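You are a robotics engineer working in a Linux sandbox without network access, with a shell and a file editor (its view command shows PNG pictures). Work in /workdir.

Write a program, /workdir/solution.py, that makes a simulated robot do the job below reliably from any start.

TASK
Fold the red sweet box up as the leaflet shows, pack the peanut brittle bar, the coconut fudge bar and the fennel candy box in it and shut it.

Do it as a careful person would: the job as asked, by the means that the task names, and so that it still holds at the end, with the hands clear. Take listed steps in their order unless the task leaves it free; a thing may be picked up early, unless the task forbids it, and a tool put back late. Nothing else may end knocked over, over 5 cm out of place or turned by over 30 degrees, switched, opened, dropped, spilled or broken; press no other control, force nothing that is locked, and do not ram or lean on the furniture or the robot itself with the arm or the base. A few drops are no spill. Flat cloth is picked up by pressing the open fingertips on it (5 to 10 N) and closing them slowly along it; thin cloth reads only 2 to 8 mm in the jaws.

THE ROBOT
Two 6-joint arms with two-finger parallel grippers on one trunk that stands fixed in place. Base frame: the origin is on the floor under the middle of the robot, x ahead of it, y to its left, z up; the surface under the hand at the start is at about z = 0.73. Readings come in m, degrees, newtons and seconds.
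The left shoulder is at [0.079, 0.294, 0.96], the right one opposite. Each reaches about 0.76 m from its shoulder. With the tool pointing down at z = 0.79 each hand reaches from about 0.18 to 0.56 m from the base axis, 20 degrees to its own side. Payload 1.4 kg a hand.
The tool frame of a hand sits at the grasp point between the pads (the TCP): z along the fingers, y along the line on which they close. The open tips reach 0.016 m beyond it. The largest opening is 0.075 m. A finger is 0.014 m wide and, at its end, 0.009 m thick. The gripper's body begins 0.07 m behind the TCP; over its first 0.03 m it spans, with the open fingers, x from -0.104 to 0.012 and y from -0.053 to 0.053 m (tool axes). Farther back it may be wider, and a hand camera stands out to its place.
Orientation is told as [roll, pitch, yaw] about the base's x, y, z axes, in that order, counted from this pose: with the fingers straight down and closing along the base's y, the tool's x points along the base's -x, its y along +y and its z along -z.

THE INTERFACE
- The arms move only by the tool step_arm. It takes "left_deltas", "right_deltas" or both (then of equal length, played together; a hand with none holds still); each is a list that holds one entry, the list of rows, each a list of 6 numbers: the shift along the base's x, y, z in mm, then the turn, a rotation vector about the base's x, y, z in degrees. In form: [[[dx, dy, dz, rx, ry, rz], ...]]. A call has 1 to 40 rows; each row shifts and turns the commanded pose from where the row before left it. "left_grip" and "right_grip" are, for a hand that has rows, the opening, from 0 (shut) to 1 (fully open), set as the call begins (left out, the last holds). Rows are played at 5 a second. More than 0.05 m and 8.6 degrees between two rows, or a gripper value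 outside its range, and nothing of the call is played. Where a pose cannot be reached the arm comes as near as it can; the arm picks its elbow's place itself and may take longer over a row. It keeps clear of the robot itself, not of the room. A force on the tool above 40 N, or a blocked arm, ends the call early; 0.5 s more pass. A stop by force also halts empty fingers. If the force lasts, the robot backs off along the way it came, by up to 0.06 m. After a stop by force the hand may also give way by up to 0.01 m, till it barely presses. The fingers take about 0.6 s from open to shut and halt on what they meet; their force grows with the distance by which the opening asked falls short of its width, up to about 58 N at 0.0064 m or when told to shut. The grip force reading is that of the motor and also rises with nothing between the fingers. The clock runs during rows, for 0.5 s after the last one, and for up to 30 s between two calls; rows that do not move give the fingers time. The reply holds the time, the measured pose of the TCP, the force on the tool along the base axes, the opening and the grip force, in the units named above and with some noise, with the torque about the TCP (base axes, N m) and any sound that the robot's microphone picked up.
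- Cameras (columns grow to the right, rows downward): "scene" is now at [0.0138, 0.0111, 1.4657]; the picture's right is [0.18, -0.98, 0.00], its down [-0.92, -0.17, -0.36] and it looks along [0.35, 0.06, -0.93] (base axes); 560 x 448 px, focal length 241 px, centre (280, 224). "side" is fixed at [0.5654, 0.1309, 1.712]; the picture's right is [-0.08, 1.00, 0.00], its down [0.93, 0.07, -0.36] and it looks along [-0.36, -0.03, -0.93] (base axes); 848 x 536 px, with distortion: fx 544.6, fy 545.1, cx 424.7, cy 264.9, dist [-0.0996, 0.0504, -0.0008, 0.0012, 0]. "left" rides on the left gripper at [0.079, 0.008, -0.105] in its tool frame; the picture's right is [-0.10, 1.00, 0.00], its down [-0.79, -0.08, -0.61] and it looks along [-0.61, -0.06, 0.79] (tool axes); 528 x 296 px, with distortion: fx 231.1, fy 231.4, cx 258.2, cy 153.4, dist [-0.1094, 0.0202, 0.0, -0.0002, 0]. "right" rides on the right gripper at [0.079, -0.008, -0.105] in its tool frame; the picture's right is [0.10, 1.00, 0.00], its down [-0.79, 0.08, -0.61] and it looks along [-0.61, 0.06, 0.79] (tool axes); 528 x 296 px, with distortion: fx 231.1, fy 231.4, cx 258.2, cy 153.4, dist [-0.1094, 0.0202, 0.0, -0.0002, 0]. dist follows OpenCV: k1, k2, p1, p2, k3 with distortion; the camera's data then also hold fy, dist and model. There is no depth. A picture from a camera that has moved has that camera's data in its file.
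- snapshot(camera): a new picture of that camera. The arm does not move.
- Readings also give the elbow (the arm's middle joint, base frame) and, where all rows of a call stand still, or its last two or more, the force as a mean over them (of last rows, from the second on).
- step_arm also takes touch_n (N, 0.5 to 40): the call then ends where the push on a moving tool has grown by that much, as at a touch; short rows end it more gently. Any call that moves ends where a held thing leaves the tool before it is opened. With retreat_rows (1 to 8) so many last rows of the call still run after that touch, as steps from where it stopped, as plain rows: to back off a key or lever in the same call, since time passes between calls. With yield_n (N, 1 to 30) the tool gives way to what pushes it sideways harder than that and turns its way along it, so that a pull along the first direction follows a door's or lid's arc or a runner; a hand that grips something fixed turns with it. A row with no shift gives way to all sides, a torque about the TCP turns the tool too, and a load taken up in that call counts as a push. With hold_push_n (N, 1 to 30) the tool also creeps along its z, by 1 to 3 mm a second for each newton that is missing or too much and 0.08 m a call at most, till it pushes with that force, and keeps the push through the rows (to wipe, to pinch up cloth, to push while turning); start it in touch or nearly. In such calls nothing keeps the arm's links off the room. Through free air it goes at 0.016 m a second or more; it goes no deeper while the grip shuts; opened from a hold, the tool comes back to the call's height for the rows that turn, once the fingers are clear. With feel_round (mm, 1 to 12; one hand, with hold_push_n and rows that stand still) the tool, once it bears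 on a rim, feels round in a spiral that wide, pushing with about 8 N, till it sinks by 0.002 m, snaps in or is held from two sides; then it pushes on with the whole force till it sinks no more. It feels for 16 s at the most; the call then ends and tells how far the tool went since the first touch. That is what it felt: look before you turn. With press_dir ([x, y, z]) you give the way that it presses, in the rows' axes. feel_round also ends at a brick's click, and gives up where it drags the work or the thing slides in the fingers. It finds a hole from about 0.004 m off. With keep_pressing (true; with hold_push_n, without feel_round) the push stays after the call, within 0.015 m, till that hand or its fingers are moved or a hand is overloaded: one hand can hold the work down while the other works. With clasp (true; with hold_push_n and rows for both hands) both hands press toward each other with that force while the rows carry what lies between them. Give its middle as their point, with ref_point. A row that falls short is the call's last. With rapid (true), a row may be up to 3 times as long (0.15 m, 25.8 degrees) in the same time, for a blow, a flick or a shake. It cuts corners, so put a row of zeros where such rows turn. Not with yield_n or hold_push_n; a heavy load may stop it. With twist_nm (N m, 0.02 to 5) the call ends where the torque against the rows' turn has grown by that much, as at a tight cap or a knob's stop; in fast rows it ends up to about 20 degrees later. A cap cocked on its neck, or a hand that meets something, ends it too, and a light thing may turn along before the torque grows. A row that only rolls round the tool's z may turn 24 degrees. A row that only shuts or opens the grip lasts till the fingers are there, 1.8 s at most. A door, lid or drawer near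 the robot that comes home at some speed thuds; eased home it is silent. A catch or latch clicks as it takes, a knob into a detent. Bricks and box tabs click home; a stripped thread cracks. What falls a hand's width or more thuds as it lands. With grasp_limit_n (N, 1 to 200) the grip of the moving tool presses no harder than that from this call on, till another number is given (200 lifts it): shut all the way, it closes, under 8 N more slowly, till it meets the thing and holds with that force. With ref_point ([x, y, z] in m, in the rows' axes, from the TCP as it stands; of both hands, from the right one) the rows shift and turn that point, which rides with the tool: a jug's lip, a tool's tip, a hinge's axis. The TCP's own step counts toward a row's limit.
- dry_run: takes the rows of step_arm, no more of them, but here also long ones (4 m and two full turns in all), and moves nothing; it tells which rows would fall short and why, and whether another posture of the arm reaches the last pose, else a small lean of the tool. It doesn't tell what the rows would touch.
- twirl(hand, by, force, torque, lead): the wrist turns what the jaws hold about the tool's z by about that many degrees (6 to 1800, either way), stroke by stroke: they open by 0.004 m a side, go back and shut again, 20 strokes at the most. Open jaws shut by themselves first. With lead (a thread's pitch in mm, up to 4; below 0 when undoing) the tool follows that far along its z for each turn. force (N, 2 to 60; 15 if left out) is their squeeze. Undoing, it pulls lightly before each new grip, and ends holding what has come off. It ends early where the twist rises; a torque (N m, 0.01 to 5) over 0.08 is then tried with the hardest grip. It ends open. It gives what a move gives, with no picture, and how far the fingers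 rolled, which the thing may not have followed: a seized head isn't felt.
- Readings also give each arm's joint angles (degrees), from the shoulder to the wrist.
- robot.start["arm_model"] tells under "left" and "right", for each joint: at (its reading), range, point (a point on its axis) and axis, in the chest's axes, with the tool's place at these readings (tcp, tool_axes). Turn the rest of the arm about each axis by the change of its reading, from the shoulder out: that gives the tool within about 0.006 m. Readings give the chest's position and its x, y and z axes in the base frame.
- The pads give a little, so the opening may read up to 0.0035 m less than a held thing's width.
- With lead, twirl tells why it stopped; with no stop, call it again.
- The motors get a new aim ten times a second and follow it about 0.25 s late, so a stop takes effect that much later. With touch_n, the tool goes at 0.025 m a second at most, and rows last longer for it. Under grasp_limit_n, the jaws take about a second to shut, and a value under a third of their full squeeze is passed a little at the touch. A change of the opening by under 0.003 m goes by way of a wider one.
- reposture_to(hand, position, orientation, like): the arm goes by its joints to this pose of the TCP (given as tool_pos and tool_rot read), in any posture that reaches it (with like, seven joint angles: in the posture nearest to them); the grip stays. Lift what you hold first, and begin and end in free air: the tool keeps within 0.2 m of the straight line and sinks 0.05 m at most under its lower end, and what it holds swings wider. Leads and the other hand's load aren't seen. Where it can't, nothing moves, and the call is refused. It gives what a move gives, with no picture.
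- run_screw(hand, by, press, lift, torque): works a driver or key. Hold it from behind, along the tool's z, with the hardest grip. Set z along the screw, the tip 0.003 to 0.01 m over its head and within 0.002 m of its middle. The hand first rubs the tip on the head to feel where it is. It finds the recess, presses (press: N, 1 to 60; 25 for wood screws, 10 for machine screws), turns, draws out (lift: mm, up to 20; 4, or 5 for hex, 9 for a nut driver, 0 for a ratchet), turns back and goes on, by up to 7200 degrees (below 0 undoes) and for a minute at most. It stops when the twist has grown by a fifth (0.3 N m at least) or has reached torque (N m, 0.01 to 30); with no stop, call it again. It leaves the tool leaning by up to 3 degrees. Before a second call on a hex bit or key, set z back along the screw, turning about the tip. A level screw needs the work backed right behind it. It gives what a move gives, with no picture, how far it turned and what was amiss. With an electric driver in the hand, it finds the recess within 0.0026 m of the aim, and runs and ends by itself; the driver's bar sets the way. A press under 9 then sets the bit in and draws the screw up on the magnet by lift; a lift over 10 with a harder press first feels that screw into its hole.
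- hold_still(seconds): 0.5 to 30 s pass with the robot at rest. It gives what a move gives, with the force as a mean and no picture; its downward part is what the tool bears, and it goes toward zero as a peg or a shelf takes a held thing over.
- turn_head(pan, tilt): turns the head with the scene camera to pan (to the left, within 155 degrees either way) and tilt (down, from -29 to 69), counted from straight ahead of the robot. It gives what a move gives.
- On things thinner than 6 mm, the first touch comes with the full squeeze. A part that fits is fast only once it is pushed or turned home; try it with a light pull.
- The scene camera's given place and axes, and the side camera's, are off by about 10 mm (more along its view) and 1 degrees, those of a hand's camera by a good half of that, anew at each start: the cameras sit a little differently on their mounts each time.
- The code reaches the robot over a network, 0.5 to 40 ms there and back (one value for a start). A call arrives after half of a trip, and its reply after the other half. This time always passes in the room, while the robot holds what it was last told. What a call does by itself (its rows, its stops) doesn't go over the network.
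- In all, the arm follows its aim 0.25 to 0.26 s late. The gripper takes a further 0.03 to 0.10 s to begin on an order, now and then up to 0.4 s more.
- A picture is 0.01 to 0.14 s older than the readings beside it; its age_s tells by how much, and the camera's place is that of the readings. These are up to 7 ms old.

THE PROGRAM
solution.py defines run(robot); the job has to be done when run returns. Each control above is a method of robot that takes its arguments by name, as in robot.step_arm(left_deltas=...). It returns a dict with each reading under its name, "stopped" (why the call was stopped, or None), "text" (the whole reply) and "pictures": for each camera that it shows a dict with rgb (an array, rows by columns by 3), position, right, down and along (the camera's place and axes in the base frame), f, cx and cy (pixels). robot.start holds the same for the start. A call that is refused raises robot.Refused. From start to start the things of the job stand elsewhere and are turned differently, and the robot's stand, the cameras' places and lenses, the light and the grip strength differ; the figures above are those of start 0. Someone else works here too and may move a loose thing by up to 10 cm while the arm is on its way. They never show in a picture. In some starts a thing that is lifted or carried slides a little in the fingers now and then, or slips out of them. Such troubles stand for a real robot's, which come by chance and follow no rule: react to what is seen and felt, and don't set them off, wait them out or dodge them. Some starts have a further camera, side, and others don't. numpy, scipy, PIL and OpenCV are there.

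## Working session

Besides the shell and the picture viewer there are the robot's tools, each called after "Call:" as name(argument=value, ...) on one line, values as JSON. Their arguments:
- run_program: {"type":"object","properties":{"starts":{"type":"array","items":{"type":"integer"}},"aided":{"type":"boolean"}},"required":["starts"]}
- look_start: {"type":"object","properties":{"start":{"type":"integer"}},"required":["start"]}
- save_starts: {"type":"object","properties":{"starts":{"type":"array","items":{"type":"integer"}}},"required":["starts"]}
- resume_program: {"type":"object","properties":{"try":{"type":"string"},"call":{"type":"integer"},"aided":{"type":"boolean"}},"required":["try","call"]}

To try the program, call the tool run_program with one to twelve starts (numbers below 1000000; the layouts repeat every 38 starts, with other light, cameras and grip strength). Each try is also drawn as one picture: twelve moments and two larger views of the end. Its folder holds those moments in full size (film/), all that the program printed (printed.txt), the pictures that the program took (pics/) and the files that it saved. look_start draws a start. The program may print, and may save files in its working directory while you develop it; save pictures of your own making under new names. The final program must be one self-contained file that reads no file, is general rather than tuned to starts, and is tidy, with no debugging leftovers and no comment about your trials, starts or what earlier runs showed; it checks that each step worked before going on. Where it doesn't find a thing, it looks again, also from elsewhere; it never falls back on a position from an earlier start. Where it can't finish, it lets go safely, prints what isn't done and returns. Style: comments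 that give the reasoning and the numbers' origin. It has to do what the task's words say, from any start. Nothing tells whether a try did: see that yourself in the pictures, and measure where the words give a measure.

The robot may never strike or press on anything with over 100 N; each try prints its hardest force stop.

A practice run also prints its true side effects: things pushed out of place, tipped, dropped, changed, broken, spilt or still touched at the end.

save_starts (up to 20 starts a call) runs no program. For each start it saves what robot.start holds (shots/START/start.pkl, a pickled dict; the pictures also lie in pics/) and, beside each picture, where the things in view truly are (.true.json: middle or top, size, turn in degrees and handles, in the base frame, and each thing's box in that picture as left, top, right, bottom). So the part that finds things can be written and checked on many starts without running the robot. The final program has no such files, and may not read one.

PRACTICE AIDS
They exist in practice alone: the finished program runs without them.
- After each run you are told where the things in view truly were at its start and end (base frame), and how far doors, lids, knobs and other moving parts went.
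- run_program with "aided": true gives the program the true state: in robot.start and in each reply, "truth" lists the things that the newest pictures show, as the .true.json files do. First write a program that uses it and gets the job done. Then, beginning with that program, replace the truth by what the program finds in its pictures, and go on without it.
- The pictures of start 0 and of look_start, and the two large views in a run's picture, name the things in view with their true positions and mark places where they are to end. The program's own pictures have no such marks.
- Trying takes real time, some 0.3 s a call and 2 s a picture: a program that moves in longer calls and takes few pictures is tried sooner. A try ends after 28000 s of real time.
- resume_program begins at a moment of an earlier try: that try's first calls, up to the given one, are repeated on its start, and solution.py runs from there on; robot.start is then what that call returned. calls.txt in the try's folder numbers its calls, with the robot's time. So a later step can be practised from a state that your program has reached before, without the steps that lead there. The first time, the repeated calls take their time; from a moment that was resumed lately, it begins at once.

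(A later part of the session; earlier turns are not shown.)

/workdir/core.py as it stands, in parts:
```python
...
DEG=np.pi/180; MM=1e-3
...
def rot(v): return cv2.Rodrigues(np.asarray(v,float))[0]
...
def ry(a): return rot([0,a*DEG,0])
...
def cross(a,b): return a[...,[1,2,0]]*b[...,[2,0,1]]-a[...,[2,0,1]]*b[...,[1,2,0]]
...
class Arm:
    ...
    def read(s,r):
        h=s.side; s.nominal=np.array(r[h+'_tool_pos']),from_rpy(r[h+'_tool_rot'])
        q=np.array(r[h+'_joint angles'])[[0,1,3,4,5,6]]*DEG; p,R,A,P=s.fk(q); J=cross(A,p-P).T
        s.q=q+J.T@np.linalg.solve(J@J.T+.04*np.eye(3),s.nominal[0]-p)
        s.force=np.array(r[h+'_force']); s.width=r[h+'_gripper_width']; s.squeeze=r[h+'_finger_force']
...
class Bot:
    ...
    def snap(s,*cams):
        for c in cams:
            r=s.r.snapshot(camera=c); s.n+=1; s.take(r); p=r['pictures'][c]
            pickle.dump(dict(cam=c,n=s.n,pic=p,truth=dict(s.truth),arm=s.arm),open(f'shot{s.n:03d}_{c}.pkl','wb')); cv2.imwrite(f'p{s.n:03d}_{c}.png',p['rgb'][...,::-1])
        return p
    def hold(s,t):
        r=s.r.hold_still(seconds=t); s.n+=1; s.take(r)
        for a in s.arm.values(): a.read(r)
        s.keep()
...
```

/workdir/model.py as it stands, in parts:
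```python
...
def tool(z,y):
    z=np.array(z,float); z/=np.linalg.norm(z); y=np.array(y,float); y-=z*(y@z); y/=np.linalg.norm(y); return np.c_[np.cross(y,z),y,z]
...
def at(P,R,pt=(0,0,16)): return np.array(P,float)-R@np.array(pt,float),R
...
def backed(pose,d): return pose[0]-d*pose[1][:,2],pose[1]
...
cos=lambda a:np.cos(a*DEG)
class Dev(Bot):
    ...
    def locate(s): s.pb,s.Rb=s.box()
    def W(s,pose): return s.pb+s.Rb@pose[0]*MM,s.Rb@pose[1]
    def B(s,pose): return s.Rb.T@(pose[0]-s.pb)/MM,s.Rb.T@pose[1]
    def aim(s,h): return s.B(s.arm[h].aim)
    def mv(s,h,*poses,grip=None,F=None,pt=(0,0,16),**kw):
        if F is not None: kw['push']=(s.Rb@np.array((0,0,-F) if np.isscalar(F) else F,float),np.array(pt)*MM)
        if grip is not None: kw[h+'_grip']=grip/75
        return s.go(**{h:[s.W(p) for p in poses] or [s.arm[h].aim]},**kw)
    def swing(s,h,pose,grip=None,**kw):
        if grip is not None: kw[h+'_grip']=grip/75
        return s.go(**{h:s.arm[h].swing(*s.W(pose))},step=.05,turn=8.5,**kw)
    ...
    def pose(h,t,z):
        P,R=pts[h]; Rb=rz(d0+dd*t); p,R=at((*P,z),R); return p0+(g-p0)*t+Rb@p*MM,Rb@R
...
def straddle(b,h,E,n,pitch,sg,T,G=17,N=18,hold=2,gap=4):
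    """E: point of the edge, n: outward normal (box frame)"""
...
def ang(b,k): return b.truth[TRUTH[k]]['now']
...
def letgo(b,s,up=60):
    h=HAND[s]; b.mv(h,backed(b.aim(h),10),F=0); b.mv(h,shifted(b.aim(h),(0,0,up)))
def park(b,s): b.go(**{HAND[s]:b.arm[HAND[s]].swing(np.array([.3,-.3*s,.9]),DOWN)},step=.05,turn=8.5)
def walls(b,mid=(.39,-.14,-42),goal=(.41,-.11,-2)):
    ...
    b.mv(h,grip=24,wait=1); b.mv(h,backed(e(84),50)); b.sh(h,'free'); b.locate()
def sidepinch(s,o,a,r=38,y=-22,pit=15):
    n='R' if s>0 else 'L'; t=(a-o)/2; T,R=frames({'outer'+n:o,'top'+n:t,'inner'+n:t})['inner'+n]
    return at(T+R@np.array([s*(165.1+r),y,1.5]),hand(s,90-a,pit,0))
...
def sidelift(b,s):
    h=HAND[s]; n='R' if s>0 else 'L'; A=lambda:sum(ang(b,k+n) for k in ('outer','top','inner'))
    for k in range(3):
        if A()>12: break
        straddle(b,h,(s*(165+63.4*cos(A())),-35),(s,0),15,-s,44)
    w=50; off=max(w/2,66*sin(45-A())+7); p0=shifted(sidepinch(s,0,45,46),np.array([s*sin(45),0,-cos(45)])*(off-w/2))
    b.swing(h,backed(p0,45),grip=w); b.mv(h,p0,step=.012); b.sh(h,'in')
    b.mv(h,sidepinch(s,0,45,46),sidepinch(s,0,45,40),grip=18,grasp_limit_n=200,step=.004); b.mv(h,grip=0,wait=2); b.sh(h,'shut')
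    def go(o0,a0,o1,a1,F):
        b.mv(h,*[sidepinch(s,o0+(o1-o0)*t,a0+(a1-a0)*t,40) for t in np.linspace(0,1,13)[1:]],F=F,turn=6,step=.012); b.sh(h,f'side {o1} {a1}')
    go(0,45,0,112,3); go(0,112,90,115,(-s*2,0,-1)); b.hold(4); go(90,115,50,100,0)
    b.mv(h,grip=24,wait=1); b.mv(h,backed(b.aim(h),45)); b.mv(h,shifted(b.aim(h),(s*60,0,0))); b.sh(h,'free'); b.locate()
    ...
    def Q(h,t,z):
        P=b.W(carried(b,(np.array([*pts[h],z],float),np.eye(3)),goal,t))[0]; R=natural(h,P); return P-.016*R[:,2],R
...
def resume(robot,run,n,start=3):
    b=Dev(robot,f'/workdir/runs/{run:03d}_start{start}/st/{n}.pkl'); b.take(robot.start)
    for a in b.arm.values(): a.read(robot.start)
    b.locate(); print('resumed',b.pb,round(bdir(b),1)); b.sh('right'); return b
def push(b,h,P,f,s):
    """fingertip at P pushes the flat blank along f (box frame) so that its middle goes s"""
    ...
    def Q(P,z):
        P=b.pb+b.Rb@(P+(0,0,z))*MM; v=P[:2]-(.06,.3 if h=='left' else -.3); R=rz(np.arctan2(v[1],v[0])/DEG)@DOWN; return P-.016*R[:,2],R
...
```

View /workdir/start0/pics/000_scene.png

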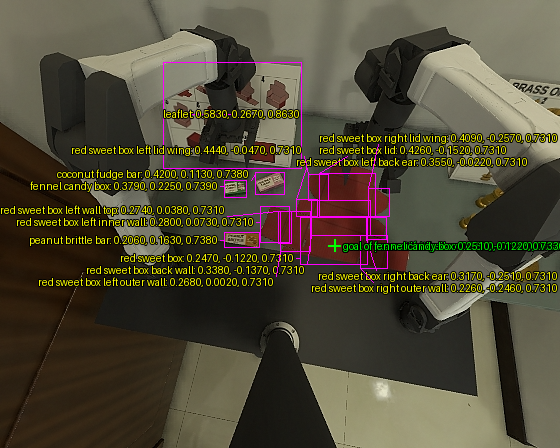

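```bash
cd /workdir; python3 - <<'E'
s=open('model.py').read()
s=s.replace("def sidepinch(s,o,a,r=38,y=-22,pit=15):","def sidepinch(s,o,a,r=38,y=0,pit=30):")
s=s.replace("straddle(b,h,(s*(165+63.4*cos(A())),-35),(s,0),15,-s,44)","straddle(b,h,(s*(165+63.4*cos(A())),-15),(s,0),-25,-s,44)")
s=s.replace("go(0,45,0,112,3); go(0,112,90,115,(-s*2,0,-1)); b.hold(4); go(90,115,50,100,0)","go(0,45,0,108,3); go(0,108,90,115,(-s*2,0,-1)); b.hold(4); go(90,115,50,100,0)")
open('model.py','w').write(s)
E
cat > solution.py <<'E'
import sys; sys.path.insert(0,'/workdir')
from model import *
@guard
def run(robot):
    b=resume(robot,45,13)
    park(b,-1)
    push(b,'right',(80,-129),(-.45,.9),32)
    walls(b)
E
ls runs/045_start3/st | sort -n | head -5; head -20 runs/045_start3/calls.txt
```

```text
7.pkl
8.pkl
9.pkl
10.pkl
11.pkl
1 2.5 s step_arm
2 3.9 s step_arm
3 4.7 s step_arm
4 9.9 s step_arm
5 11.3 s step_arm
6 12.6 s step_arm
7 13.8 s step_arm
8 15.5 s step_arm
9 16.6 s step_arm
10 17.4 s step_arm
11 19.6 s step_arm
12 20.8 s step_arm
13 25.0 s step_arm
14 27.9 s step_arm
15 29.5 s step_arm
16 30.3 s step_arm
17 31.2 s step_arm
18 32.4 s step_arm
19 34.2 s step_arm
20 36.9 s step_arm
```

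Call:
resume_program(try="runs/045_start3", call=13, aided=true)

```text
start 3: the program ran to its end; ended at 189 s after 84 calls; force stops 0; side effects: none; picture: runs/048_start3/film.png
truly, at the start (base frame, m): red sweet box middle [0.414, -0.085, 0.731], turned -94.0 degrees; peanut brittle bar middle [0.222, 0.152, 0.738], turned 72.0 degrees; red sweet box inside top [0.418, -0.085, 0.733], turned -94.0 degrees; coconut fudge bar middle [0.377, 0.342, 0.738], turned -89.0 degrees; fennel candy box middle [0.375, 0.215, 0.739], turned -135.0 degrees; red sweet box front wall middle [0.323, -0.079, 0.731], turned to 0.0 degrees (shut 90.0, open 0.0); red sweet box right front ear middle [0.316, -0.195, 0.731], turned to -0.0 degrees (shut 90.0, open 0.0); red sweet box left front ear middle [0.332, 0.037, 0.731], turned to -0.0 degrees (shut 90.0, open 0.0); red sweet box right outer wall middle [0.405, -0.211, 0.731], turned to -0.0 degrees (shut 90.0, open 0.0); red sweet box left outer wall middle [0.422, 0.041, 0.731], turned to -0.0 degrees (shut 90.0, open 0.0); red sweet box right wall top middle [0.403, -0.246, 0.731], turned to 0.0 degrees (shut 90.0, open 0.0); red sweet box back wall middle [0.505, -0.091, 0.731], turned to -0.0 degrees (shut 90.0, open 0.0); red sweet box left wall top middle [0.425, 0.077, 0.731], turned to 0.0 degrees (shut 90.0, open 0.0); red sweet box right inner wall middle [0.4, -0.282, 0.731], turned to 0.0 degrees (shut 90.0, open 0.0); red sweet box right back ear middle [0.496, -0.207, 0.731], turned to 0.0 degrees (shut 90.0, open 0.0); red sweet box left back ear middle [0.512, 0.025, 0.731], turned to 0.0 degrees (shut 90.0, open 0.0)
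truly, at the end (base frame, m): red sweet box middle [0.416, -0.12, 0.732], turned -121.0 degrees; peanut brittle bar middle [0.222, 0.152, 0.738], turned 72.0 degrees; red sweet box inside top [0.419, -0.122, 0.733], turned -121.0 degrees; coconut fudge bar middle [0.377, 0.342, 0.738], turned -89.0 degrees; fennel candy box middle [0.375, 0.215, 0.739], turned -135.0 degrees; red sweet box right back ear middle [0.434, -0.266, 0.731], turned to -0.0 degrees (shut 90.0, open 0.0); red sweet box right lid wing middle [0.518, -0.304, 0.732], turned to 0.1 degrees (shut 90.0, open 0.0); red sweet box back wall middle [0.495, -0.167, 0.732], turned to 0.0 degrees (shut 90.0, open 0.0); red sweet box lid middle [0.572, -0.213, 0.732], turned to -0.0 degrees (shut 90.0, open 0.0); red sweet box right outer wall middle [0.351, -0.228, 0.732], turned to 0.0 degrees (shut 90.0, open 0.0); red sweet box right wall top middle [0.333, -0.259, 0.732], turned to 0.7 degrees (shut 90.0, open 0.0); red sweet box right inner wall middle [0.315, -0.289, 0.732], turned to -0.0 degrees (shut 90.0, open 0.0); red sweet box tuck flap middle [0.646, -0.257, 0.732], turned to 0.0 degrees (shut 90.0, open 0.0); red sweet box right front ear middle [0.302, -0.188, 0.762], turned to -1.0 degrees (shut 90.0, open 0.0); red sweet box front wall middle [0.362, -0.088, 0.764], turned to 83.7 degrees (shut 90.0, open 0.0); red sweet box left lid wing middle [0.627, -0.122, 0.732], turned to 0.5 degrees (shut 90.0, open 0.0)
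truly, parts that move: red sweet box front wall turns from 90 (shut) to 0 (open) degrees: 0 at the start, 0 to 141.7 on the way, 83.7 at the end; red sweet box right front ear turns from 90 (shut) to 0 (open) degrees: -0 at the start, -11.1 to 0.1 on the way, -1 at the end; red sweet box left front ear turns from 90 (shut) to 0 (open) degrees: -0 at the start, -11.1 to 0.4 on the way, -1 at the end; red sweet box right outer wall turns from 90 (shut) to 0 (open) degrees: -0 at the start, -0 to 0.1 on the way, 0 at the end; red sweet box left outer wall turns from 90 (shut) to 0 (open) degrees: -0 at the start, -0 to 0.5 on the way, 0 at the end; red sweet box right wall top turns from 90 (shut) to 0 (open) degrees: 0 at the start, -0.1 to 0.8 on the way, 0.7 at the end; red sweet box back wall turns from 90 (shut) to 0 (open) degrees: -0 at the start, -0 to 0.9 on the way, 0 at the end; red sweet box left wall top turns from 90 (shut) to 0 (open) degrees: 0 at the start, -0.5 to 0 on the way, -0.4 at the end
86  -18    7] err [4 2 4] [ 0 -1  0] F [ 1 -3 16] w0.0/46 front=84 fearR=-1 fearL=-1 | box [0 0 2] 0.0 0
50 98s shut r [117 121   1] err [0 3 1] [1 0 0] F [-1  5 16] w73.2/11 front=84 fearR=-1 fearL=-1 | box [0 0 2] 0.0 0
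51 101s tilt r [117  41   0] err [  0 -13 -14] [-2 -1  2] F [-1 -1 14] w43.6/0 front=84 fearR=-1 bearR=1 fearL=-1 | box [-1  1  2] 0.3 0
54 106s free r [110  64  69] err [-2  2  4] [1 0 1] F [ 0 -1 -2] w75.1/0 front=84 fearR=-1 bearR=1 fearL=-1 | box [0 0 2] 0.0 0
60 114s shut r [117 121   1] err [0 3 1] [1 0 0] F [ 0  2 13] w72.5/8 front=84 fearR=-1 fearL=-1 | box [0 0 1] 0.0 0
61 116s tilt r [118  44   1] err [  0 -12 -15] [-3 -1  2] F [-3  1 10] w37.7/0 front=84 fearR=-1 fearL=-1 | box [0 0 1] 0.3 0
64 121s free r [110  64  67] err [-2  2  3] [1 0 1] F [ 0 -1 -3] w74.5/0 front=84 fearR=-1 bearR=1 fearL=-1 | box [ 1 -1  2] -0.2 0
70 128s shut r [117 120   0] err [0 2 0] [1 0 0] F [-2  4 15] w73.7/12 front=84 fearR=-1 bearR=1 fearL=-1 | box [-1 -1  1] -0.2 0
71 131s tilt r [118  39   1] err [  1 -14 -15] [-3  0  2] F [-3  2 11] w39.3/0 front=84 fearR=-1 fearL=-1 | box [0 0 1] -0.0 0
74 135s free r [110  64  69] err [-2  2  4] [1 0 1] F [ 1  0 -2] w75.1/0 front=84 fearR=-1 fearL=-1 | box [0 0 2] -0.2 0
80 143s shut r [119 120   1] err [2 1 1] [ 1 -1  0] F [ 0  3 14] w74.1/11 front=84 fearR=-1 fearL=-1 | box [-1 -1  1] 0.0 0
81 145s tilt r [120  39   1] err [  1 -14 -15] [-3 -1  2] F [-3  0 10] w39.9/0 front=84 fearR=-1 fearL=-1 | box [0 0 1] 0.0 0
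84 150s free r [110  63  68] err [-2  1  4] [1 0 1] F [ 3 -2 -2] w74.8/0 front=84 fearR=-1 fearL=-1 | box [ 0 -1  2] -0.3 0
86 158s in r [127 112  28] err [ 0  6 11] [-1  2  0] F [2 6 6] w50.5/0 front=84 fearR=-1 fearL=-1 | box [0 0 2] 0.0 0
88 162s shut r [126  85  31] err [-1 -2  2] [-1  1  1] F [ 0  2 -2] w0.1/40 front=84 fearR=-1 fearL=-1 | box [0 0 2] 0.0 0
89 164s bent 80 r [138  62  32] err [11 -4 -8] [-1 -3  1] F [ 1  3 -2] w0.1/40 front=84 fearR=-1 fearL=-1 | box [0 0 2] 0.0 0
r 30.7
93 172s bent 140 r [127  24  10] err [  0 -11 -11] [-4 -1  1] F [ 0 -3  8] w0.1/40 front=84 fearR=-1 fearL=-1 | box [10  5  1] -29.0 0
94 184s  r [127  24  10] err [  0 -11 -11] [-4 -1  1] F [-1 -2  7] w0.1/41 front=84 fearR=-1 fearL=-1 | box [10  5  2] -29.0 0
95 187s bent 84 r [127  62  34] err [0 0 1] [0 0 1] F [ 0 -5  1] w0.1/41 front=84 fearR=-1 fearL=-1 | box [10  6  2] -29.0 0
97 189s free r [145  69  81] err [-1  2  2] [0 0 1] F [-1  0 -3] w24.1/0 front=84 fearR=-1 fearL=-1 | box [10  6  2] -29.0 0
```

```bash
cd /workdir; head -22 runs/048_start3/printed.txt | cut -c1-170; grep -n "tilt\|shut" runs/045_start3/printed.txt | cut -c1-170
```

```text
resumed [ 0.4  -0.14  0.73] -40.7
13 25s  r [221  62 104] err [-1  2  4] [0 0 0] F [-1  0 -2] w0.2/46  | box [0 0 2] 0.0 0
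19 34s pushed r [  61 -101   37] err [-2  0  2] [0 0 1] F [-1 -1 -2] w0.2/46  | box [-8 28  2] 1.0 0
[ 0.43 -0.15  0.73] -39.68917556012818
25 42s shut r [  19 -123    1] err [-1 -6  0] [0 0 1] F [ 1 -1 17] w64.6/7  | box [-1  1  2] -0.1 0
26 44s tilt r [ 18 -57   1] err [ 0  0 -5] [1 1 1] F [ 1 -1 16] w56.3/11 front=50 | box [-1  1  1] -0.1 0
30 51s free r [ 14 -66  67] err [-1  0  2] [1 0 1] F [-4  2 -1] w75.2/0 front=23 | box [0 3 2] 0.0 0
32 57s in r [-35 -94  30] err [0 1 2] [ 1 -1  1] F [2 0 2] w49.8/0 front=23 | box [0 0 2] 0.0 0
34 59s shut r [-34 -82  38] err [1 5 8] [3 0 0] F [1 1 0] w2.2/60 front=40 | box [ 1 19  1] 0.0 0
35 62s bent 90 r [-37 -47  56] err [-2 12 15] [4 0 0] F [ 3  0 11] w2.2/60 front=84 | box [ 0 18  1] -0.6 0
r 54.6
36 65s bent 146 r [-33  -6  36] err [2 8 4] [3 1 0] F [ 4 -5  8] w2.4/60 front=140 fearR=-4 fearL=-4 | box [ 4 11  1] -0.5 0
37 78s  r [-33  -5  35] err [2 9 3] [3 1 0] F [ 4 -3  7] w2.0/60 front=142 fearR=-11 fearL=-11 | box [ 3 10  1] -0.5 0
38 81s bent 86 r [-36 -64  58] err [-1 -1  2] [1 0 1] F [-5  2 -1] w2.1/60 front=84 fearR=-1 fearL=-1 | box [0 1 3] 0.4 1
40 83s free r [-18 -66 106] err [-2  0  4] [1 0 1] F [-3  1 -1] w24.3/0 front=84 fearR=-1 fearL=-1 | box [0 1 2] 0.2 0
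checkpoint 41
44 90s holds l [-186  -18    7] err [4 2 4] [ 0 -1  0] F [ 1 -3 16] w0.0/46 front=84 fearR=-1 fearL=-1 | box [0 0 2] 0.0 0
50 98s shut r [117 121   1] err [0 3 1] [1 0 0] F [-1  5 16] w73.2/11 front=84 fearR=-1 fearL=-1 | box [0 0 2] 0.0 0
51 101s tilt r [117  41   0] err [  0 -13 -14] [-2 -1  2] F [-1 -1 14] w43.6/0 front=84 fearR=-1 bearR=1 fearL=-1 | box [-1  1  2] 0.3 0
54 106s free r [110  64  69] err [-2  2  4] [1 0 1] F [ 0 -1 -2] w75.1/0 front=84 fearR=-1 bearR=1 fearL=-1 | box [0 0 2] 0.0 0
60 114s shut r [117 121   1] err [0 3 1] [1 0 0] F [ 0  2 13] w72.5/8 front=84 fearR=-1 fearL=-1 | box [0 0 1] 0.0 0
61 116s tilt r [118  44   1] err [  0 -12 -15] [-3 -1  2] F [-3  1 10] w37.7/0 front=84 fearR=-1 fearL=-1 | box [0 0 1] 0.3 0
5:19 34s shut r [ -32 -123    1] err [-2 -1  0] [-1  0  0] F [ 0 -1 18] w73.3/7  | box [0 0 1] -0.3 0
6:20 37s tilt r [-30 -54   2] err [ 2 -2 -8] [-2  0 -1] F [-1  0 12] w55.4/0 front=48 | box [0 3 2] -0.1 0
8:30 52s shut r [118 121   0] err [1 3 0] [1 0 0] F [-1  3 17] w72.6/9 front=23 | box [0 0 2] 0.2 0
9:31 55s tilt r [119  48   1] err [ 2 -2 -8] [ 0  0 -1] F [ 0  3 12] w56.8/11 front=23 back=49 fearR=1 bearR=22 outerR=3 | box [ 1 -1  6] 0.0 3
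11:41 70s shut r [118 119   0] err [1 4 0] [1 0 0] F [ 0  3 15] w73.0/10 front=23 back=10 lid=-1 fearR=1 bearR=6 wingR=-1 | box [0 0 2] -0.3 0
12:42 72s tilt r [119  46  -1] err [  2  -2 -10] [-1  0 -1] F [-3  4 12] w56.4/15 front=23 back=65 lid=-1 fearR=1 bearR=18 outerR=1 wingR=-1 | box [ 0 -1  3] -0.3 1
17:53 98s shut r [128  86  28] err [1 1 1] [-1  0 -1] F [ 0  4 -1] w1.6/60 front=23 back=22 fearR=1 wingR=-1 | box [0 0 1] 0.3 0
```

View /workdir/runs/048_start3/film.png

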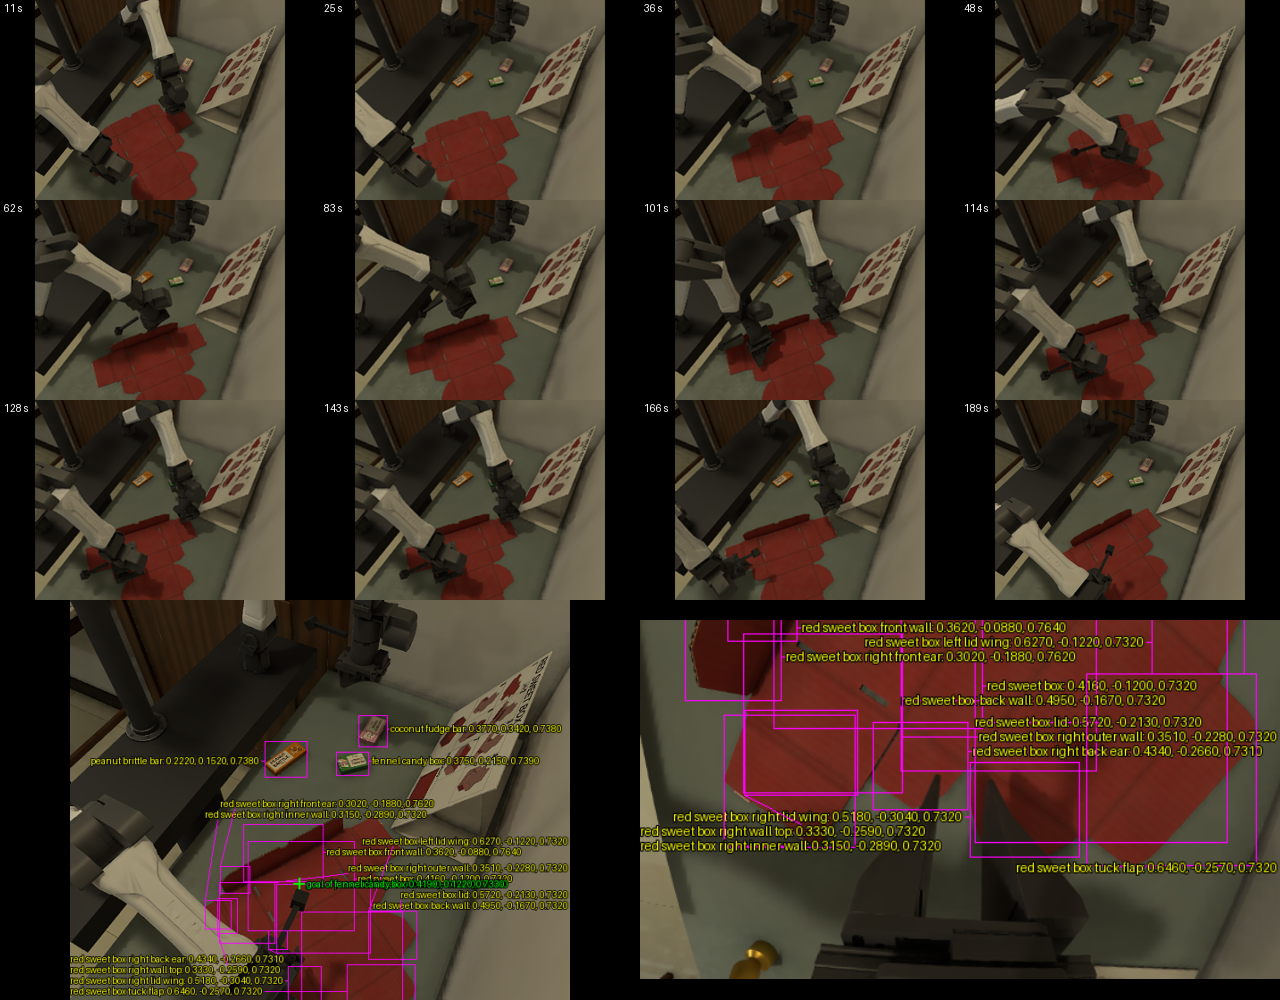

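```bash
cd /workdir; ls runs/048_start3 | head -20; sed -n 38,46p runs/048_start3/calls.txt; cat > solution.py <<'E'
import sys; sys.path.insert(0,'/workdir')
from model import *
def test(b,tag,E=(117,120),pitch=-10,G0=9,G=17,N=18,ts=(0,4,10,14),l0=-2.5,N0=14,off=10,gap=4,rapid=False):
    h='right'; sg=-1; n=np.array([0,1,0.]); up=np.array([0,0,1.]); ax=np.cross(n,up)
    R=tool(-up,sg*n); R=R@ry(pitch); lean=lambda t:rot(ax*t*DEG)@R; xo=5*np.sign(-pitch) if pitch else 0
    A=(xo,sg*37.5,16); P=np.array([*E,0.])+n*gap; W=lambda:b.arm[h].width*1000
    b.swing(h,at(P+25*up,lean(-6),A),grip=75); b.mv(h,at(P+8*up,lean(-6),A),at(P+2*up,lean(-6),A),step=.006)
    b.mv(h,at(P,lean(-6),A),F=.5,pt=A); P=P-n*(gap+1)
    b.mv(h,at(P,lean(-6),A),F=np.array([0,0,-.5])-n*.5,pt=A,step=.003)
    b.mv(h,at(P,lean(l0),A),F=N0,pt=(xo,-sg*off,16))
    b.mv(h,grip=0,grasp_limit_n=G0,wait=5); w=W(); p,Rn=b.B(b.arm[h].pose())
    s0=f'A {np.round(p+Rn@(xo,sg*w/2,16),1)} Bz {(p+Rn@(xo,-sg*w/2,16))[2]:.1f} w{w:.1f}'
    Bp=(xo,-sg*(w/2+9),16); Q=p+Rn@Bp; Q[2]=3
    b.mv(h,*[at(Q+n*t*.1,lean(t),Bp) for t in ts],F=N,pt=Bp,grip=0,grasp_limit_n=G,turn=7); p,Rn=b.B(b.arm[h].pose()); w=W()
    print(tag,s0,'->',f'A {np.round(p+Rn@(xo,sg*w/2,16),1)} w{w:.1f}/{b.arm[h].squeeze:.0f}',ang(b,'back'),ang(b,'bearR'))
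    b.mv(h,backed(b.aim(h),8),F=0,grip=75,step=.008); b.mv(h,backed(b.aim(h),15),step=.02); b.locate()
@guard
def run(robot):
    b=resume(robot,48,44)
    test(b,'base')
    test(b,'G9',G=9)
    test(b,'G6',G0=5,G=6)
    test(b,'fast',ts=(7,14))
    test(b,'fastG9',ts=(7,14),G=9)
    test(b,'off0',off=0,l0=-4)
    test(b,'pitch0',pitch=0)
    test(b,'pitch-25',pitch=-25)
    test(b,'x108',E=(108,121))
    letgo(b,-1); b.locate()
    test(b,'nohold')
    test(b,'nohold G9',G=9)
E
```

```text
calls.txt
film
film.png
printed.txt
solution.py
st
state41.pkl
38 81.1 s step_arm
39 82.0 s step_arm
40 83.0 s step_arm
41 84.7 s step_arm
42 87.0 s step_arm
43 88.6 s step_arm
44 89.8 s step_arm
45 92.2 s step_arm
46 93.8 s step_arm
```

Call:
resume_program(try="runs/048_start3", call=44, aided=true)

```text
start 3: the program ran to its end; ended at 221 s after 101 calls; force stops 0; side effects: none; picture: runs/049_start3/film.png
truly, at the start (base frame, m): red sweet box middle [0.414, -0.085, 0.731], turned -94.0 degrees; peanut brittle bar middle [0.222, 0.152, 0.738], turned 72.0 degrees; red sweet box inside top [0.418, -0.085, 0.733], turned -94.0 degrees; coconut fudge bar middle [0.377, 0.342, 0.738], turned -89.0 degrees; fennel candy box middle [0.375, 0.215, 0.739], turned -135.0 degrees; red sweet box front wall middle [0.323, -0.079, 0.731], turned to 0.0 degrees (shut 90.0, open 0.0); red sweet box right front ear middle [0.316, -0.195, 0.731], turned to -0.0 degrees (shut 90.0, open 0.0); red sweet box left front ear middle [0.332, 0.037, 0.731], turned to -0.0 degrees (shut 90.0, open 0.0); red sweet box right outer wall middle [0.405, -0.211, 0.731], turned to -0.0 degrees (shut 90.0, open 0.0); red sweet box left outer wall middle [0.422, 0.041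, 0.731], turned to -0.0 degrees (shut 90.0, open 0.0); red sweet box right wall top middle [0.403, -0.246, 0.731], turned to 0.0 degrees (shut 90.0, open 0.0); red sweet box back wall middle [0.505, -0.091, 0.731], turned to -0.0 degrees (shut 90.0, open 0.0); red sweet box left wall top middle [0.425, 0.077, 0.731], turned to 0.0 degrees (shut 90.0, open 0.0); red sweet box right inner wall middle [0.4, -0.282, 0.731], turned to 0.0 degrees (shut 90.0, open 0.0); red sweet box right back ear middle [0.496, -0.207, 0.731], turned to 0.0 degrees (shut 90.0, open 0.0); red sweet box left back ear middle [0.512, 0.025, 0.731], turned to 0.0 degrees (shut 90.0, open 0.0)
truly, at the end (base frame, m): red sweet box middle [0.384, -0.141, 0.732], turned -134.0 degrees; peanut brittle bar middle [0.222, 0.152, 0.738], turned 72.0 degrees; red sweet box inside top [0.386, -0.143, 0.733], turned -134.0 degrees; coconut fudge bar middle [0.377, 0.342, 0.738], turned -89.0 degrees; fennel candy box middle [0.375, 0.215, 0.739], turned -135.0 degrees; red sweet box right back ear middle [0.368, -0.287, 0.732], turned to 0.3 degrees (shut 90.0, open 0.0); red sweet box left inner wall middle [0.52, 0.002, 0.732], turned to 0.3 degrees (shut 90.0, open 0.0); red sweet box right outer wall middle [0.296, -0.232, 0.731], turned to -0.0 degrees (shut 90.0, open 0.0); red sweet box left wall top middle [0.496, -0.024, 0.732], turned to -0.3 degrees (shut 90.0, open 0.0); red sweet box left front ear middle [0.419, -0.013, 0.762], turned to -1.0 degrees (shut 90.0, open 0.0); red sweet box right wall top middle [0.272, -0.257, 0.732], turned to 0.9 degrees (shut 90.0, open 0.0); red sweet box left outer wall middle [0.471, -0.05, 0.732], turned to 0.0 degrees (shut 90.0, open 0.0); red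 sweet box right lid wing middle [0.442, -0.343, 0.732], turned to 0.0 degrees (shut 90.0, open 0.0); red sweet box right inner wall middle [0.247, -0.283, 0.732], turned to 0.0 degrees (shut 90.0, open 0.0); red sweet box back wall middle [0.45, -0.204, 0.732], turned to 0.0 degrees (shut 90.0, open 0.0); red sweet box right front ear middle [0.258, -0.181, 0.762], turned to -1.0 degrees (shut 90.0, open 0.0)
truly, parts that move: red sweet box front wall turns from 90 (shut) to 0 (open) degrees: 0 at the start, 0 to 141.9 on the way, 84.1 at the end; red sweet box right front ear turns from 90 (shut) to 0 (open) degrees: -0 at the start, -11.5 to 0.1 on the way, -1 at the end; red sweet box left front ear turns from 90 (shut) to 0 (open) degrees: -0 at the start, -11.5 to 0.4 on the way, -1 at the end; red sweet box right outer wall turns from 90 (shut) to 0 (open) degrees: -0 at the start, -0.1 to 0.1 on the way, -0 at the end; red sweet box left outer wall turns from 90 (shut) to 0 (open) degrees: -0 at the start, -0.1 to 0.6 on the way, 0 at the end; red sweet box right wall top turns from 90 (shut) to 0 (open) degrees: 0 at the start, 0 to 1.3 on the way, 0.9 at the end; red sweet box back wall turns from 90 (shut) to 0 (open) degrees: -0 at the start, -0.1 to 0.9 on the way, 0 at the end; red sweet box left wall top turns from 90 (shut) to 0 (open) degrees: 0 at the start, -0.4 to 0 on the way, -0.3 at the end
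resumed [ 0.39 -0.14  0.73] -41.8
44 89s  r [112 -26 127] err [-1  2  4] [2 0 1] F [-3  0  0] w24.3/0 front=84 fearR=-1 fearL=-1 | box [0 0 2] 0.0 0
base A [115.5 119.4   0.8] Bz 2.3 w73.1 -> A [115.7  97.1  15. ] w51.1/0 0.0 0.2
G9 A [117.3 120.5   0.6] Bz 2.4 w73.8 -> A [115.8 107.9  19. ] w62.3/0 0.0 0.3
G6 A [116.2 119.7   0.6] Bz 2.5 w73.7 -> A [114.9 105.2  18.2] w59.6/0 0.0 0.4
fast A [116.3 119.6   0.3] Bz 2.3 w73.7 -> A [115.6 104.4  18.1] w58.1/0 0.0 1.2
fastG9 A [116.6 119.4   0.1] Bz 2.3 w73.7 -> A [116.1 102.9  17.6] w56.2/0 0.0 1.0
off0 A [114.7 120.7   0. ] Bz 2.4 w72.7 -> A [114.9 105.1  16.8] w55.6/0 0.0 0.9
pitch0 A [115.8 119.9   0.7] Bz 2.5 w73.4 -> A [116.6 104.6  18. ] w57.3/0 0.2 0.1
pitch-25 A [119.1 121.2   0.9] Bz 2.7 w73.5 -> A [117.8 109.2  19.2] w60.6/0 0.5 0.0
x108 A [108.4 120.9   0.4] Bz 2.5 w73.5 -> A [107.9 101.8  16.6] w55.6/0 0.0 0.0
nohold A [117.3 117.    0.2] Bz 2.6 w73.2 -> A [117.4 101.5  17.7] w55.6/0 0.0 0.1
nohold G9 A [117.2 114.7   0.4] Bz 2.7 w72.9 -> A [118.6  88.9  14. ] w40.9/0 0.0 0.3
```

```bash
cd /workdir; cat runs/045_start3/solution.py; cut -c1-190 runs/045_start3/printed.txt; grep -h "tilt\|shut" runs/03[458]_start3/printed.txt | cut -c1-170
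```

```text
import sys; sys.path.insert(0,'/workdir')
from model import *
@guard
def run(robot):
    b=Dev(robot,'/workdir/runs/041_start3/state6.pkl'); b.take(robot.start); b.locate(); print(b.pb,bdir(b))
    b.mv('right',shifted(b.aim('right'),(40,0,60)))
    push(b,'left',(-160,-70),(.2,.98),34); park(b,-1); b.save()
    backwall(b); b.save()
    holder(b,-1,(-55,20),hand(-1,30,12,90)); b.locate()
    b.mv('right',shifted(b.aim('right'),(40,-40,30)))
    frontwall(b,1); b.save()
    ear(b,1,-1); ear(b,1,1); b.save(); b.snap('side')
[ 0.38 -0.12  0.73] -31.54798964286482
12 21s pushed l [-173   -5   35] err [-1 -1  0] [0 0 0] F [ 0  0 -2] w0.0/46  | box [ 2 28  2] -9.0 0
[ 0.4  -0.14  0.73] -40.502848385332214
checkpoint 13
19 34s shut r [ -32 -123    1] err [-2 -1  0] [-1  0  0] F [ 0 -1 18] w73.3/7  | box [0 0 1] -0.3 0
20 37s tilt r [-30 -54   2] err [ 2 -2 -8] [-2  0 -1] F [-1  0 12] w55.4/0 front=48 | box [0 3 2] -0.1 0
24 44s free r [-35 -66  65] err [0 0 0] [0 0 0] F [-3  2 -1] w74.7/0 front=23 | box [3 5 2] 0.3 0
30 52s shut r [118 121   0] err [1 3 0] [1 0 0] F [-1  3 17] w72.6/9 front=23 | box [0 0 2] 0.2 0
31 55s tilt r [119  48   1] err [ 2 -2 -8] [ 0  0 -1] F [ 0  3 12] w56.8/11 front=23 back=49 fearR=1 bearR=22 outerR=3 | box [ 1 -1  6] 0.0 3
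35 62s free r [111  63  66] err [-1  1  1] [0 0 0] F [ 1 -2 -2] w74.7/0 front=23 back=16 lid=-2 fearR=1 bearR=6 | box [ 1 -6  2] -1.9 0
41 70s shut r [118 119   0] err [1 4 0] [1 0 0] F [ 0  3 15] w73.0/10 front=23 back=10 lid=-1 fearR=1 bearR=6 wingR=-1 | box [0 0 2] -0.3 0
42 72s tilt r [119  46  -1] err [  2  -2 -10] [-1  0 -1] F [-3  4 12] w56.4/15 front=23 back=65 lid=-1 fearR=1 bearR=18 outerR=1 wingR=-1 | box [ 0 -1  3] -0.3 1
46 79s free r [111  61  66] err [-1  1  1] [0 0 0] F [ 1 -2 -2] w75.1/0 front=23 back=22 fearR=1 bearR=7 wingR=-1 | box [ 2 -7  2] -2.7 0
   joints left 32.3 [ 43.  69.  25.  84.  67. -67.]
49 87s holds l [-68 -22   7] err [2 3 4] [0 0 0] F [-1 -5 16] w0.0/45 front=23 back=22 fearR=1 bearR=7 wingR=-1 | box [0 0 1] 0.8 0
51 95s in r [128  92  28] err [ 1  1 -1] [0 0 0] F [2 1 4] w53.6/0 front=23 back=22 fearR=1 bearR=7 wingR=-1 | box [0 0 1] 0.0 0
53 98s shut r [128  86  28] err [1 1 1] [-1  0 -1] F [ 0  4 -1] w1.6/60 front=23 back=22 fearR=1 wingR=-1 | box [0 0 1] 0.3 0
54 100s bent 80 r [128  68  38] err [1 2 0] [0 0 0] F [0 4 4] w1.6/60 front=23 back=79 fearR=1 wingR=-1 | box [0 0 1] 0.3 0
r 37.5
58 111s bent 143 r [125  23  27] err [-2 -6  3] [-1  2  1] F [ 1 -4 17] w1.9/60 front=23 back=139 fearR=1 bearR=-4 outerR=3 topR=3 wingR=-1 | box [-7 -5 11] -2.0 5
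59 123s  r [126  25  26] err [-1 -4  2] [0 2 1] F [ 1 -3 12] w1.8/60 front=23 back=141 fearR=4 bearR=-8 outerR=6 topR=2 wingR=-1 | box [-6  1 13] -4.0 7
60 126s bent 85 r [126  61  39] err [-1 -1  0] [0 0 0] F [-1 -6  1] w1.7/60 front=23 back=85 fearR=1 topR=1 wingR=-1 | box [-1 -2  2] 0.0 0
62 128s free r [148  67  86] err [1 0 1] [0 0 0] F [-1 -3 -1] w23.6/0 front=23 back=82 fearR=1 topR=1 wingR=-1 | box [-1 -2  1] 0.0 0
checkpoint 62
65 136s holds l [-51  17   7] err [ 4 -3  4] [-2 -1  0] F [-3 -3 24] w0.0/46 front=23 back=82 fearR=1 topR=1 wingR=-1 bearL=-1 | box [0 0 1] 0.4 0
68 144s at r [  50 -137    6] err [ 2 -2 -3] [0 0 0] F [0 0 4] w0.0/46 front=23 back=82 fearR=1 topR=1 wingR=-1 bearL=-1 | box [0 0 1] 0.0 0
69 146s front 60 r [  50 -103   40] err [ 2 -6 -2] [-1  0  0] F [-1 -3 -6] w0.0/46 front=54 back=82 fearR=1 topR=1 wingR=-1 bearL=-1 | box [0 1 1] 0.2 0
70 148s front 100 r [ 59 -97  41] err [  4 -36  -5] [-7  0  0] F [  1 -11   5] w0.0/46 front=52 back=80 fearR=1 topR=1 wingR=-1 bearL=-1 | box [3 7 1] 3.9 0
STOPPED 71 stopped in row 7 (left hand): the force on the tool passed its limit at 40 N (the readings are from after the stop); the commanded pose is now the measured one
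ABORT
11 23s shut r [118 122   0] err [1 2 0] [ 1 -1  0] F [-1  1 13] w67.2/8  | box [ 0 -1  2] 0.0 0
12 25s tilt r [119  51  -1] err [ 1 -3 -8] [0 0 0] F [ 0  1 19] w56.8/11 back=47 bearR=18 | box [ 0 -1  3] 0.0 1
21 40s shut r [115 120   0] err [-2  1  0] [1 0 0] F [-1  3 13] w68.5/6 back=11 lid=-2 bearR=4 | box [ 0 -1  2] -0.2 0
22 43s tilt r [117  49  -2] err [ 2 -3 -9] [0 0 0] F [ 0  1 17] w56.4/12 back=64 lid=-2 bearR=15 wingR=-1 | box [ 1 -2  2] 0.7 0
31 62s shut r [  40 -125    0] err [0 0 0] [-1 -1  0] F [ 2 -2 19] w68.9/8 back=22 bearR=5 wingR=-1 | box [ 0 -1  1] -0.5 0
32 65s tilt r [ 42 -56   1] err [ 2  0 -7] [-1  0 -1] F [ 1 -3 17] w56.7/6 front=51 back=22 bearR=5 wingR=-1 | box [ 0 -1  1] -0.5 0
39 78s shut r [-44 -85  32] err [1 3 2] [ 0 -1  0] F [-3 -1 -1] w2.4/60 front=42 back=23 bearR=6 wingR=-1 | box [-4 -3  4] 1.2 3
11 25s shut r [118 121   0] err [1 2 0] [ 1 -1  0] F [-1  1 12] w65.2/8  | box [-1 -2  2] -0.2 0
12 28s tilt r [120  51  -1] err [ 3 -3 -7] [-1  0  0] F [-2  1 18] w56.7/12 back=46 bearR=17 | box [-1 -2  2] -0.2 0
21 42s shut r [118 120   0] err [1 1 0] [0 0 0] F [-1  1 13] w69.2/7 back=10 lid=-2 bearR=3 wingR=-1 | box [0 0 2] 0.0 0
22 45s tilt r [118  47  -1] err [ 1 -4 -9] [-1  0  0] F [-2  1 17] w56.4/13 back=64 lid=-1 fearR=1 bearR=13 wingR=-1 | box [ 0 -1  2] 0.0 0
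29 62s shut r [123  86  34] err [ 1 -2  3] [-2  0 -1] F [ 2  4 -1] w1.8/60 back=40 fearR=1 bearR=-3 wingR=-1 | box [ -5 -12   1] -2.0 0
42 96s shut r [  40 -130    0] err [ 0 -3  0] [-1 -1  0] F [ 2 -2 18] w74.3/3 back=33 fearR=1 bearR=-2 wingR=-1 fearL=1 | box [0 0 1] -0.5 0
43 100s tilt r [ 44 -57   1] err [  4  13 -23] [2 0 0] F [ 1  3 13] w18.6/0 back=32 fearR=1 bearR=-2 wingR=-1 fearL=1 | box [ 1 -7  1] -0.9 0
51 115s shut r [  41 -126    1] err [ 1 -2  0] [-1 -1  0] F [ 0  0 19] w66.0/5 back=31 fearR=1 bearR=-2 wingR=-1 | box [ 0 -1  1] -0.3 0
52 118s tilt r [ 41 -60   2] err [ 0 -1 -5] [0 0 0] F [ 0 -2 16] w55.8/12 front=51 back=31 fearR=1 bearR=-2 wingR=-1 | box [ 0 -1  1] -0.3 0
59 132s shut r [-35 -88  35] err [0 1 4] [1 0 0] F [-3 -2  0] w2.0/60 front=41 back=30 fearR=1 bearR=-2 wingR=-1 | box [0 1 4] 0.3 2
69 167s shut r [121  80  30] err [-1 -2  4] [-2  0 -1] F [ 2  4 -2] w1.6/61 front=83 back=44 fearR=-1 bearR=-2 fearL=-1 | box [-8 -3  1] -3.5 0
```

```bash
cd /workdir; cat > solution.py <<'E'
import sys; sys.path.insert(0,'/workdir')
from model import *
def test(b,tag,E=(117,120),n=(0,1),sg=-1,pitch=-10,G0=9,G=17,N=18,ts=[(0,4,10,14)],l0=-2.5,N0=14,off=10,gap=4,snap=False):
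    h='right'; n=np.array([*n,0.]); up=np.array([0,0,1.]); ax=np.cross(n,up)
    R=tool(-up,sg*n); R=R@ry(pitch); lean=lambda t:rot(ax*t*DEG)@R; xo=5*np.sign(-pitch) if pitch else 0
    A=(xo,sg*37.5,16); P=np.array([*E,0.])+n*gap; W=lambda:b.arm[h].width*1000
    b.swing(h,at(P+25*up,lean(-6),A),grip=75); b.mv(h,at(P+8*up,lean(-6),A),at(P+2*up,lean(-6),A),step=.006)
    b.mv(h,at(P,lean(-6),A),F=.5,pt=A); P=P-n*(gap+1)
    b.mv(h,at(P,lean(-6),A),F=np.array([0,0,-.5])-n*.5,pt=A,step=.003)
    b.mv(h,at(P,lean(l0),A),F=N0,pt=(xo,-sg*off,16))
    b.mv(h,grip=0,grasp_limit_n=G0,wait=5); w=W(); p,Rn=b.B(b.arm[h].pose())
    print(tag,f'A {np.round(p+Rn@(xo,sg*w/2,16),1)} Bz {(p+Rn@(xo,-sg*w/2,16))[2]:.1f} w{w:.1f}')
    if snap: b.snap('right')
    Bp=(xo,-sg*(w/2+9),16); Q=p+Rn@Bp; Q[2]=3
    for T in ts:
        b.mv(h,*[at(Q+n*t*.1,lean(t),Bp) for t in T],F=N,pt=Bp,grip=0,grasp_limit_n=G,turn=7); p,Rn=b.B(b.arm[h].pose()); w=W()
        print('   ->',T[-1],f'A {np.round(p+Rn@(xo,sg*w/2,16),1)} w{w:.1f}/{b.arm[h].squeeze:.0f}',[ang(b,k) for k in ('back','bearR','outerR','topR','innerR')])
        if snap: b.snap('right')
    b.mv(h,backed(b.aim(h),8),F=0,grip=75,step=.008); b.mv(h,backed(b.aim(h),15),step=.02); b.locate()
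@guard
def run(robot):
    b=resume(robot,48,44)
    test(b,'steps',ts=[(-2.5,),(-1,),(0,),(1,),(2,),(4,)],snap=True)
    test(b,'earend',E=(145.3,86),n=(1,0),sg=1,pitch=0)
    test(b,'side',E=(228.5,0),n=(1,0),sg=1,pitch=0)
E
```

```text
(no output)
```

Call:
resume_program(try="runs/048_start3", call=44, aided=true)

```text
start 3: the program ran to its end; ended at 110 s after 22 calls; force stops 0; side effects: sweet box left inner is still touched; picture: runs/050_start3/film.png
truly, at the start (base frame, m): red sweet box middle [0.414, -0.085, 0.731], turned -94.0 degrees; peanut brittle bar middle [0.222, 0.152, 0.738], turned 72.0 degrees; red sweet box inside top [0.418, -0.085, 0.733], turned -94.0 degrees; coconut fudge bar middle [0.377, 0.342, 0.738], turned -89.0 degrees; fennel candy box middle [0.375, 0.215, 0.739], turned -135.0 degrees; red sweet box front wall middle [0.323, -0.079, 0.731], turned to 0.0 degrees (shut 90.0, open 0.0); red sweet box right front ear middle [0.316, -0.195, 0.731], turned to -0.0 degrees (shut 90.0, open 0.0); red sweet box left front ear middle [0.332, 0.037, 0.731], turned to -0.0 degrees (shut 90.0, open 0.0); red sweet box right outer wall middle [0.405, -0.211, 0.731], turned to -0.0 degrees (shut 90.0, open 0.0); red sweet box left outer wall middle [0.422, 0.041, 0.731], turned to -0.0 degrees (shut 90.0, open 0.0); red sweet box right wall top middle [0.403, -0.246, 0.731], turned to 0.0 degrees (shut 90.0, open 0.0); red sweet box back wall middle [0.505, -0.091, 0.731], turned to -0.0 degrees (shut 90.0, open 0.0); red sweet box left wall top middle [0.425, 0.077, 0.731], turned to 0.0 degrees (shut 90.0, open 0.0); red sweet box right inner wall middle [0.4, -0.282, 0.731], turned to 0.0 degrees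 (shut 90.0, open 0.0); red sweet box right back ear middle [0.496, -0.207, 0.731], turned to 0.0 degrees (shut 90.0, open 0.0); red sweet box left back ear middle [0.512, 0.025, 0.731], turned to 0.0 degrees (shut 90.0, open 0.0)
truly, at the end (base frame, m): red sweet box middle [0.39, -0.141, 0.732], turned -132.0 degrees; peanut brittle bar middle [0.222, 0.152, 0.738], turned 72.0 degrees; red sweet box inside top [0.393, -0.143, 0.733], turned -132.0 degrees; coconut fudge bar middle [0.377, 0.342, 0.738], turned -89.0 degrees; fennel candy box middle [0.375, 0.215, 0.739], turned -135.0 degrees; red sweet box left inner wall middle [0.522, 0.006, 0.731], turned to 0.2 degrees (shut 90.0, open 0.0); red sweet box left wall top middle [0.499, -0.02, 0.731], turned to -0.1 degrees (shut 90.0, open 0.0); red sweet box right back ear middle [0.38, -0.287, 0.732], turned to 0.6 degrees (shut 90.0, open 0.0); red sweet box left outer wall middle [0.475, -0.047, 0.732], turned to -0.1 degrees (shut 90.0, open 0.0); red sweet box left front ear middle [0.422, -0.012, 0.762], turned to -1.1 degrees (shut 90.0, open 0.0); red sweet box right outer wall middle [0.306, -0.234, 0.732], turned to 0.0 degrees (shut 90.0, open 0.0); red sweet box right wall top middle [0.282, -0.261, 0.732], turned to 0.3 degrees (shut 90.0, open 0.0); red sweet box right lid wing middle [0.455, -0.341, 0.732], turned to 0.1 degrees (shut 90.0, open 0.0); red sweet box right inner wall middle [0.259, -0.287, 0.732], turned to 0.0 degrees (shut 90.0, open 0.0); red sweet box back wall middle [0.459, -0.202, 0.732], turned to 0.0 degrees (shut 90.0, open 0.0); red sweet box left back ear middle [0.535, -0.115, 0.732], turned to 0.5 degrees (shut 90.0, open 0.0)
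truly, parts that move: red sweet box front wall turns from 90 (shut) to 0 (open) degrees: 0 at the start, 0 to 84.1 on the way, 84.1 at the end; red sweet box right front ear turns from 90 (shut) to 0 (open) degrees: -0 at the start, -1.1 to -0 on the way, -1.1 at the end; red sweet box left front ear turns from 90 (shut) to 0 (open) degrees: -0 at the start, -1.1 to -0 on the way, -1.1 at the end; red sweet box right outer wall turns from 90 (shut) to 0 (open) degrees: -0 at the start, -0 to 0.1 on the way, 0 at the end; red sweet box left outer wall turns from 90 (shut) to 0 (open) degrees: -0 at the start, -0.1 to -0 on the way, -0.1 at the end; red sweet box right wall top turns from 90 (shut) to 0 (open) degrees: 0 at the start, 0 to 0.3 on the way, 0.3 at the end; red sweet box back wall turns from 90 (shut) to 0 (open) degrees: -0 at the start, -0.1 to 4.9 on the way, 0 at the end; red sweet box left wall top turns from 90 (shut) to 0 (open) degrees: 0 at the start, -0.1 to 0 on the way, -0.1 at the end
resumed [ 0.39 -0.14  0.73] -41.8
44 89s  r [112 -26 127] err [-1  2  4] [2 0 1] F [-3  0  0] w24.3/0 front=84 fearR=-1 fearL=-1 | box [0 0 2] 0.0 0
steps A [116.1 119.6   0.8] Bz 2.4 w73.1
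   -> -2.5 A [116.5 119.6   0.3] w72.4/13 [0.2, 0.4, -0.0, 0.2, 0.0]
   -> -1 A [118.  120.1   1.4] w71.9/10 [0.0, 0.7, -0.0, 0.2, 0.0]
   -> 0 A [116.9 119.3   3.8] w71.6/16 [1.7, 2.6, -0.0, 0.2, 0.0]
   -> 1 A [117.8 119.6   4.9] w70.5/11 [2.5, 3.1, -0.0, 0.2, 0.0]
   -> 2 A [117.6 119.8   6.2] w70.5/11 [3.3, 3.8, -0.0, 0.2, 0.0]
   -> 4 A [117.6 119.6   8.1] w70.8/10 [4.9, 5.2, -0.0, 0.2, 0.0]
   joints right 43.4 [   7.   18.  137.   18.   86. -118.]
   ik right 11.0 [   7.   19.  138.   17.   86. -118.]
   ik right 21.9 [   7.   19.  138.   16.   86. -118.]
ABORT
```

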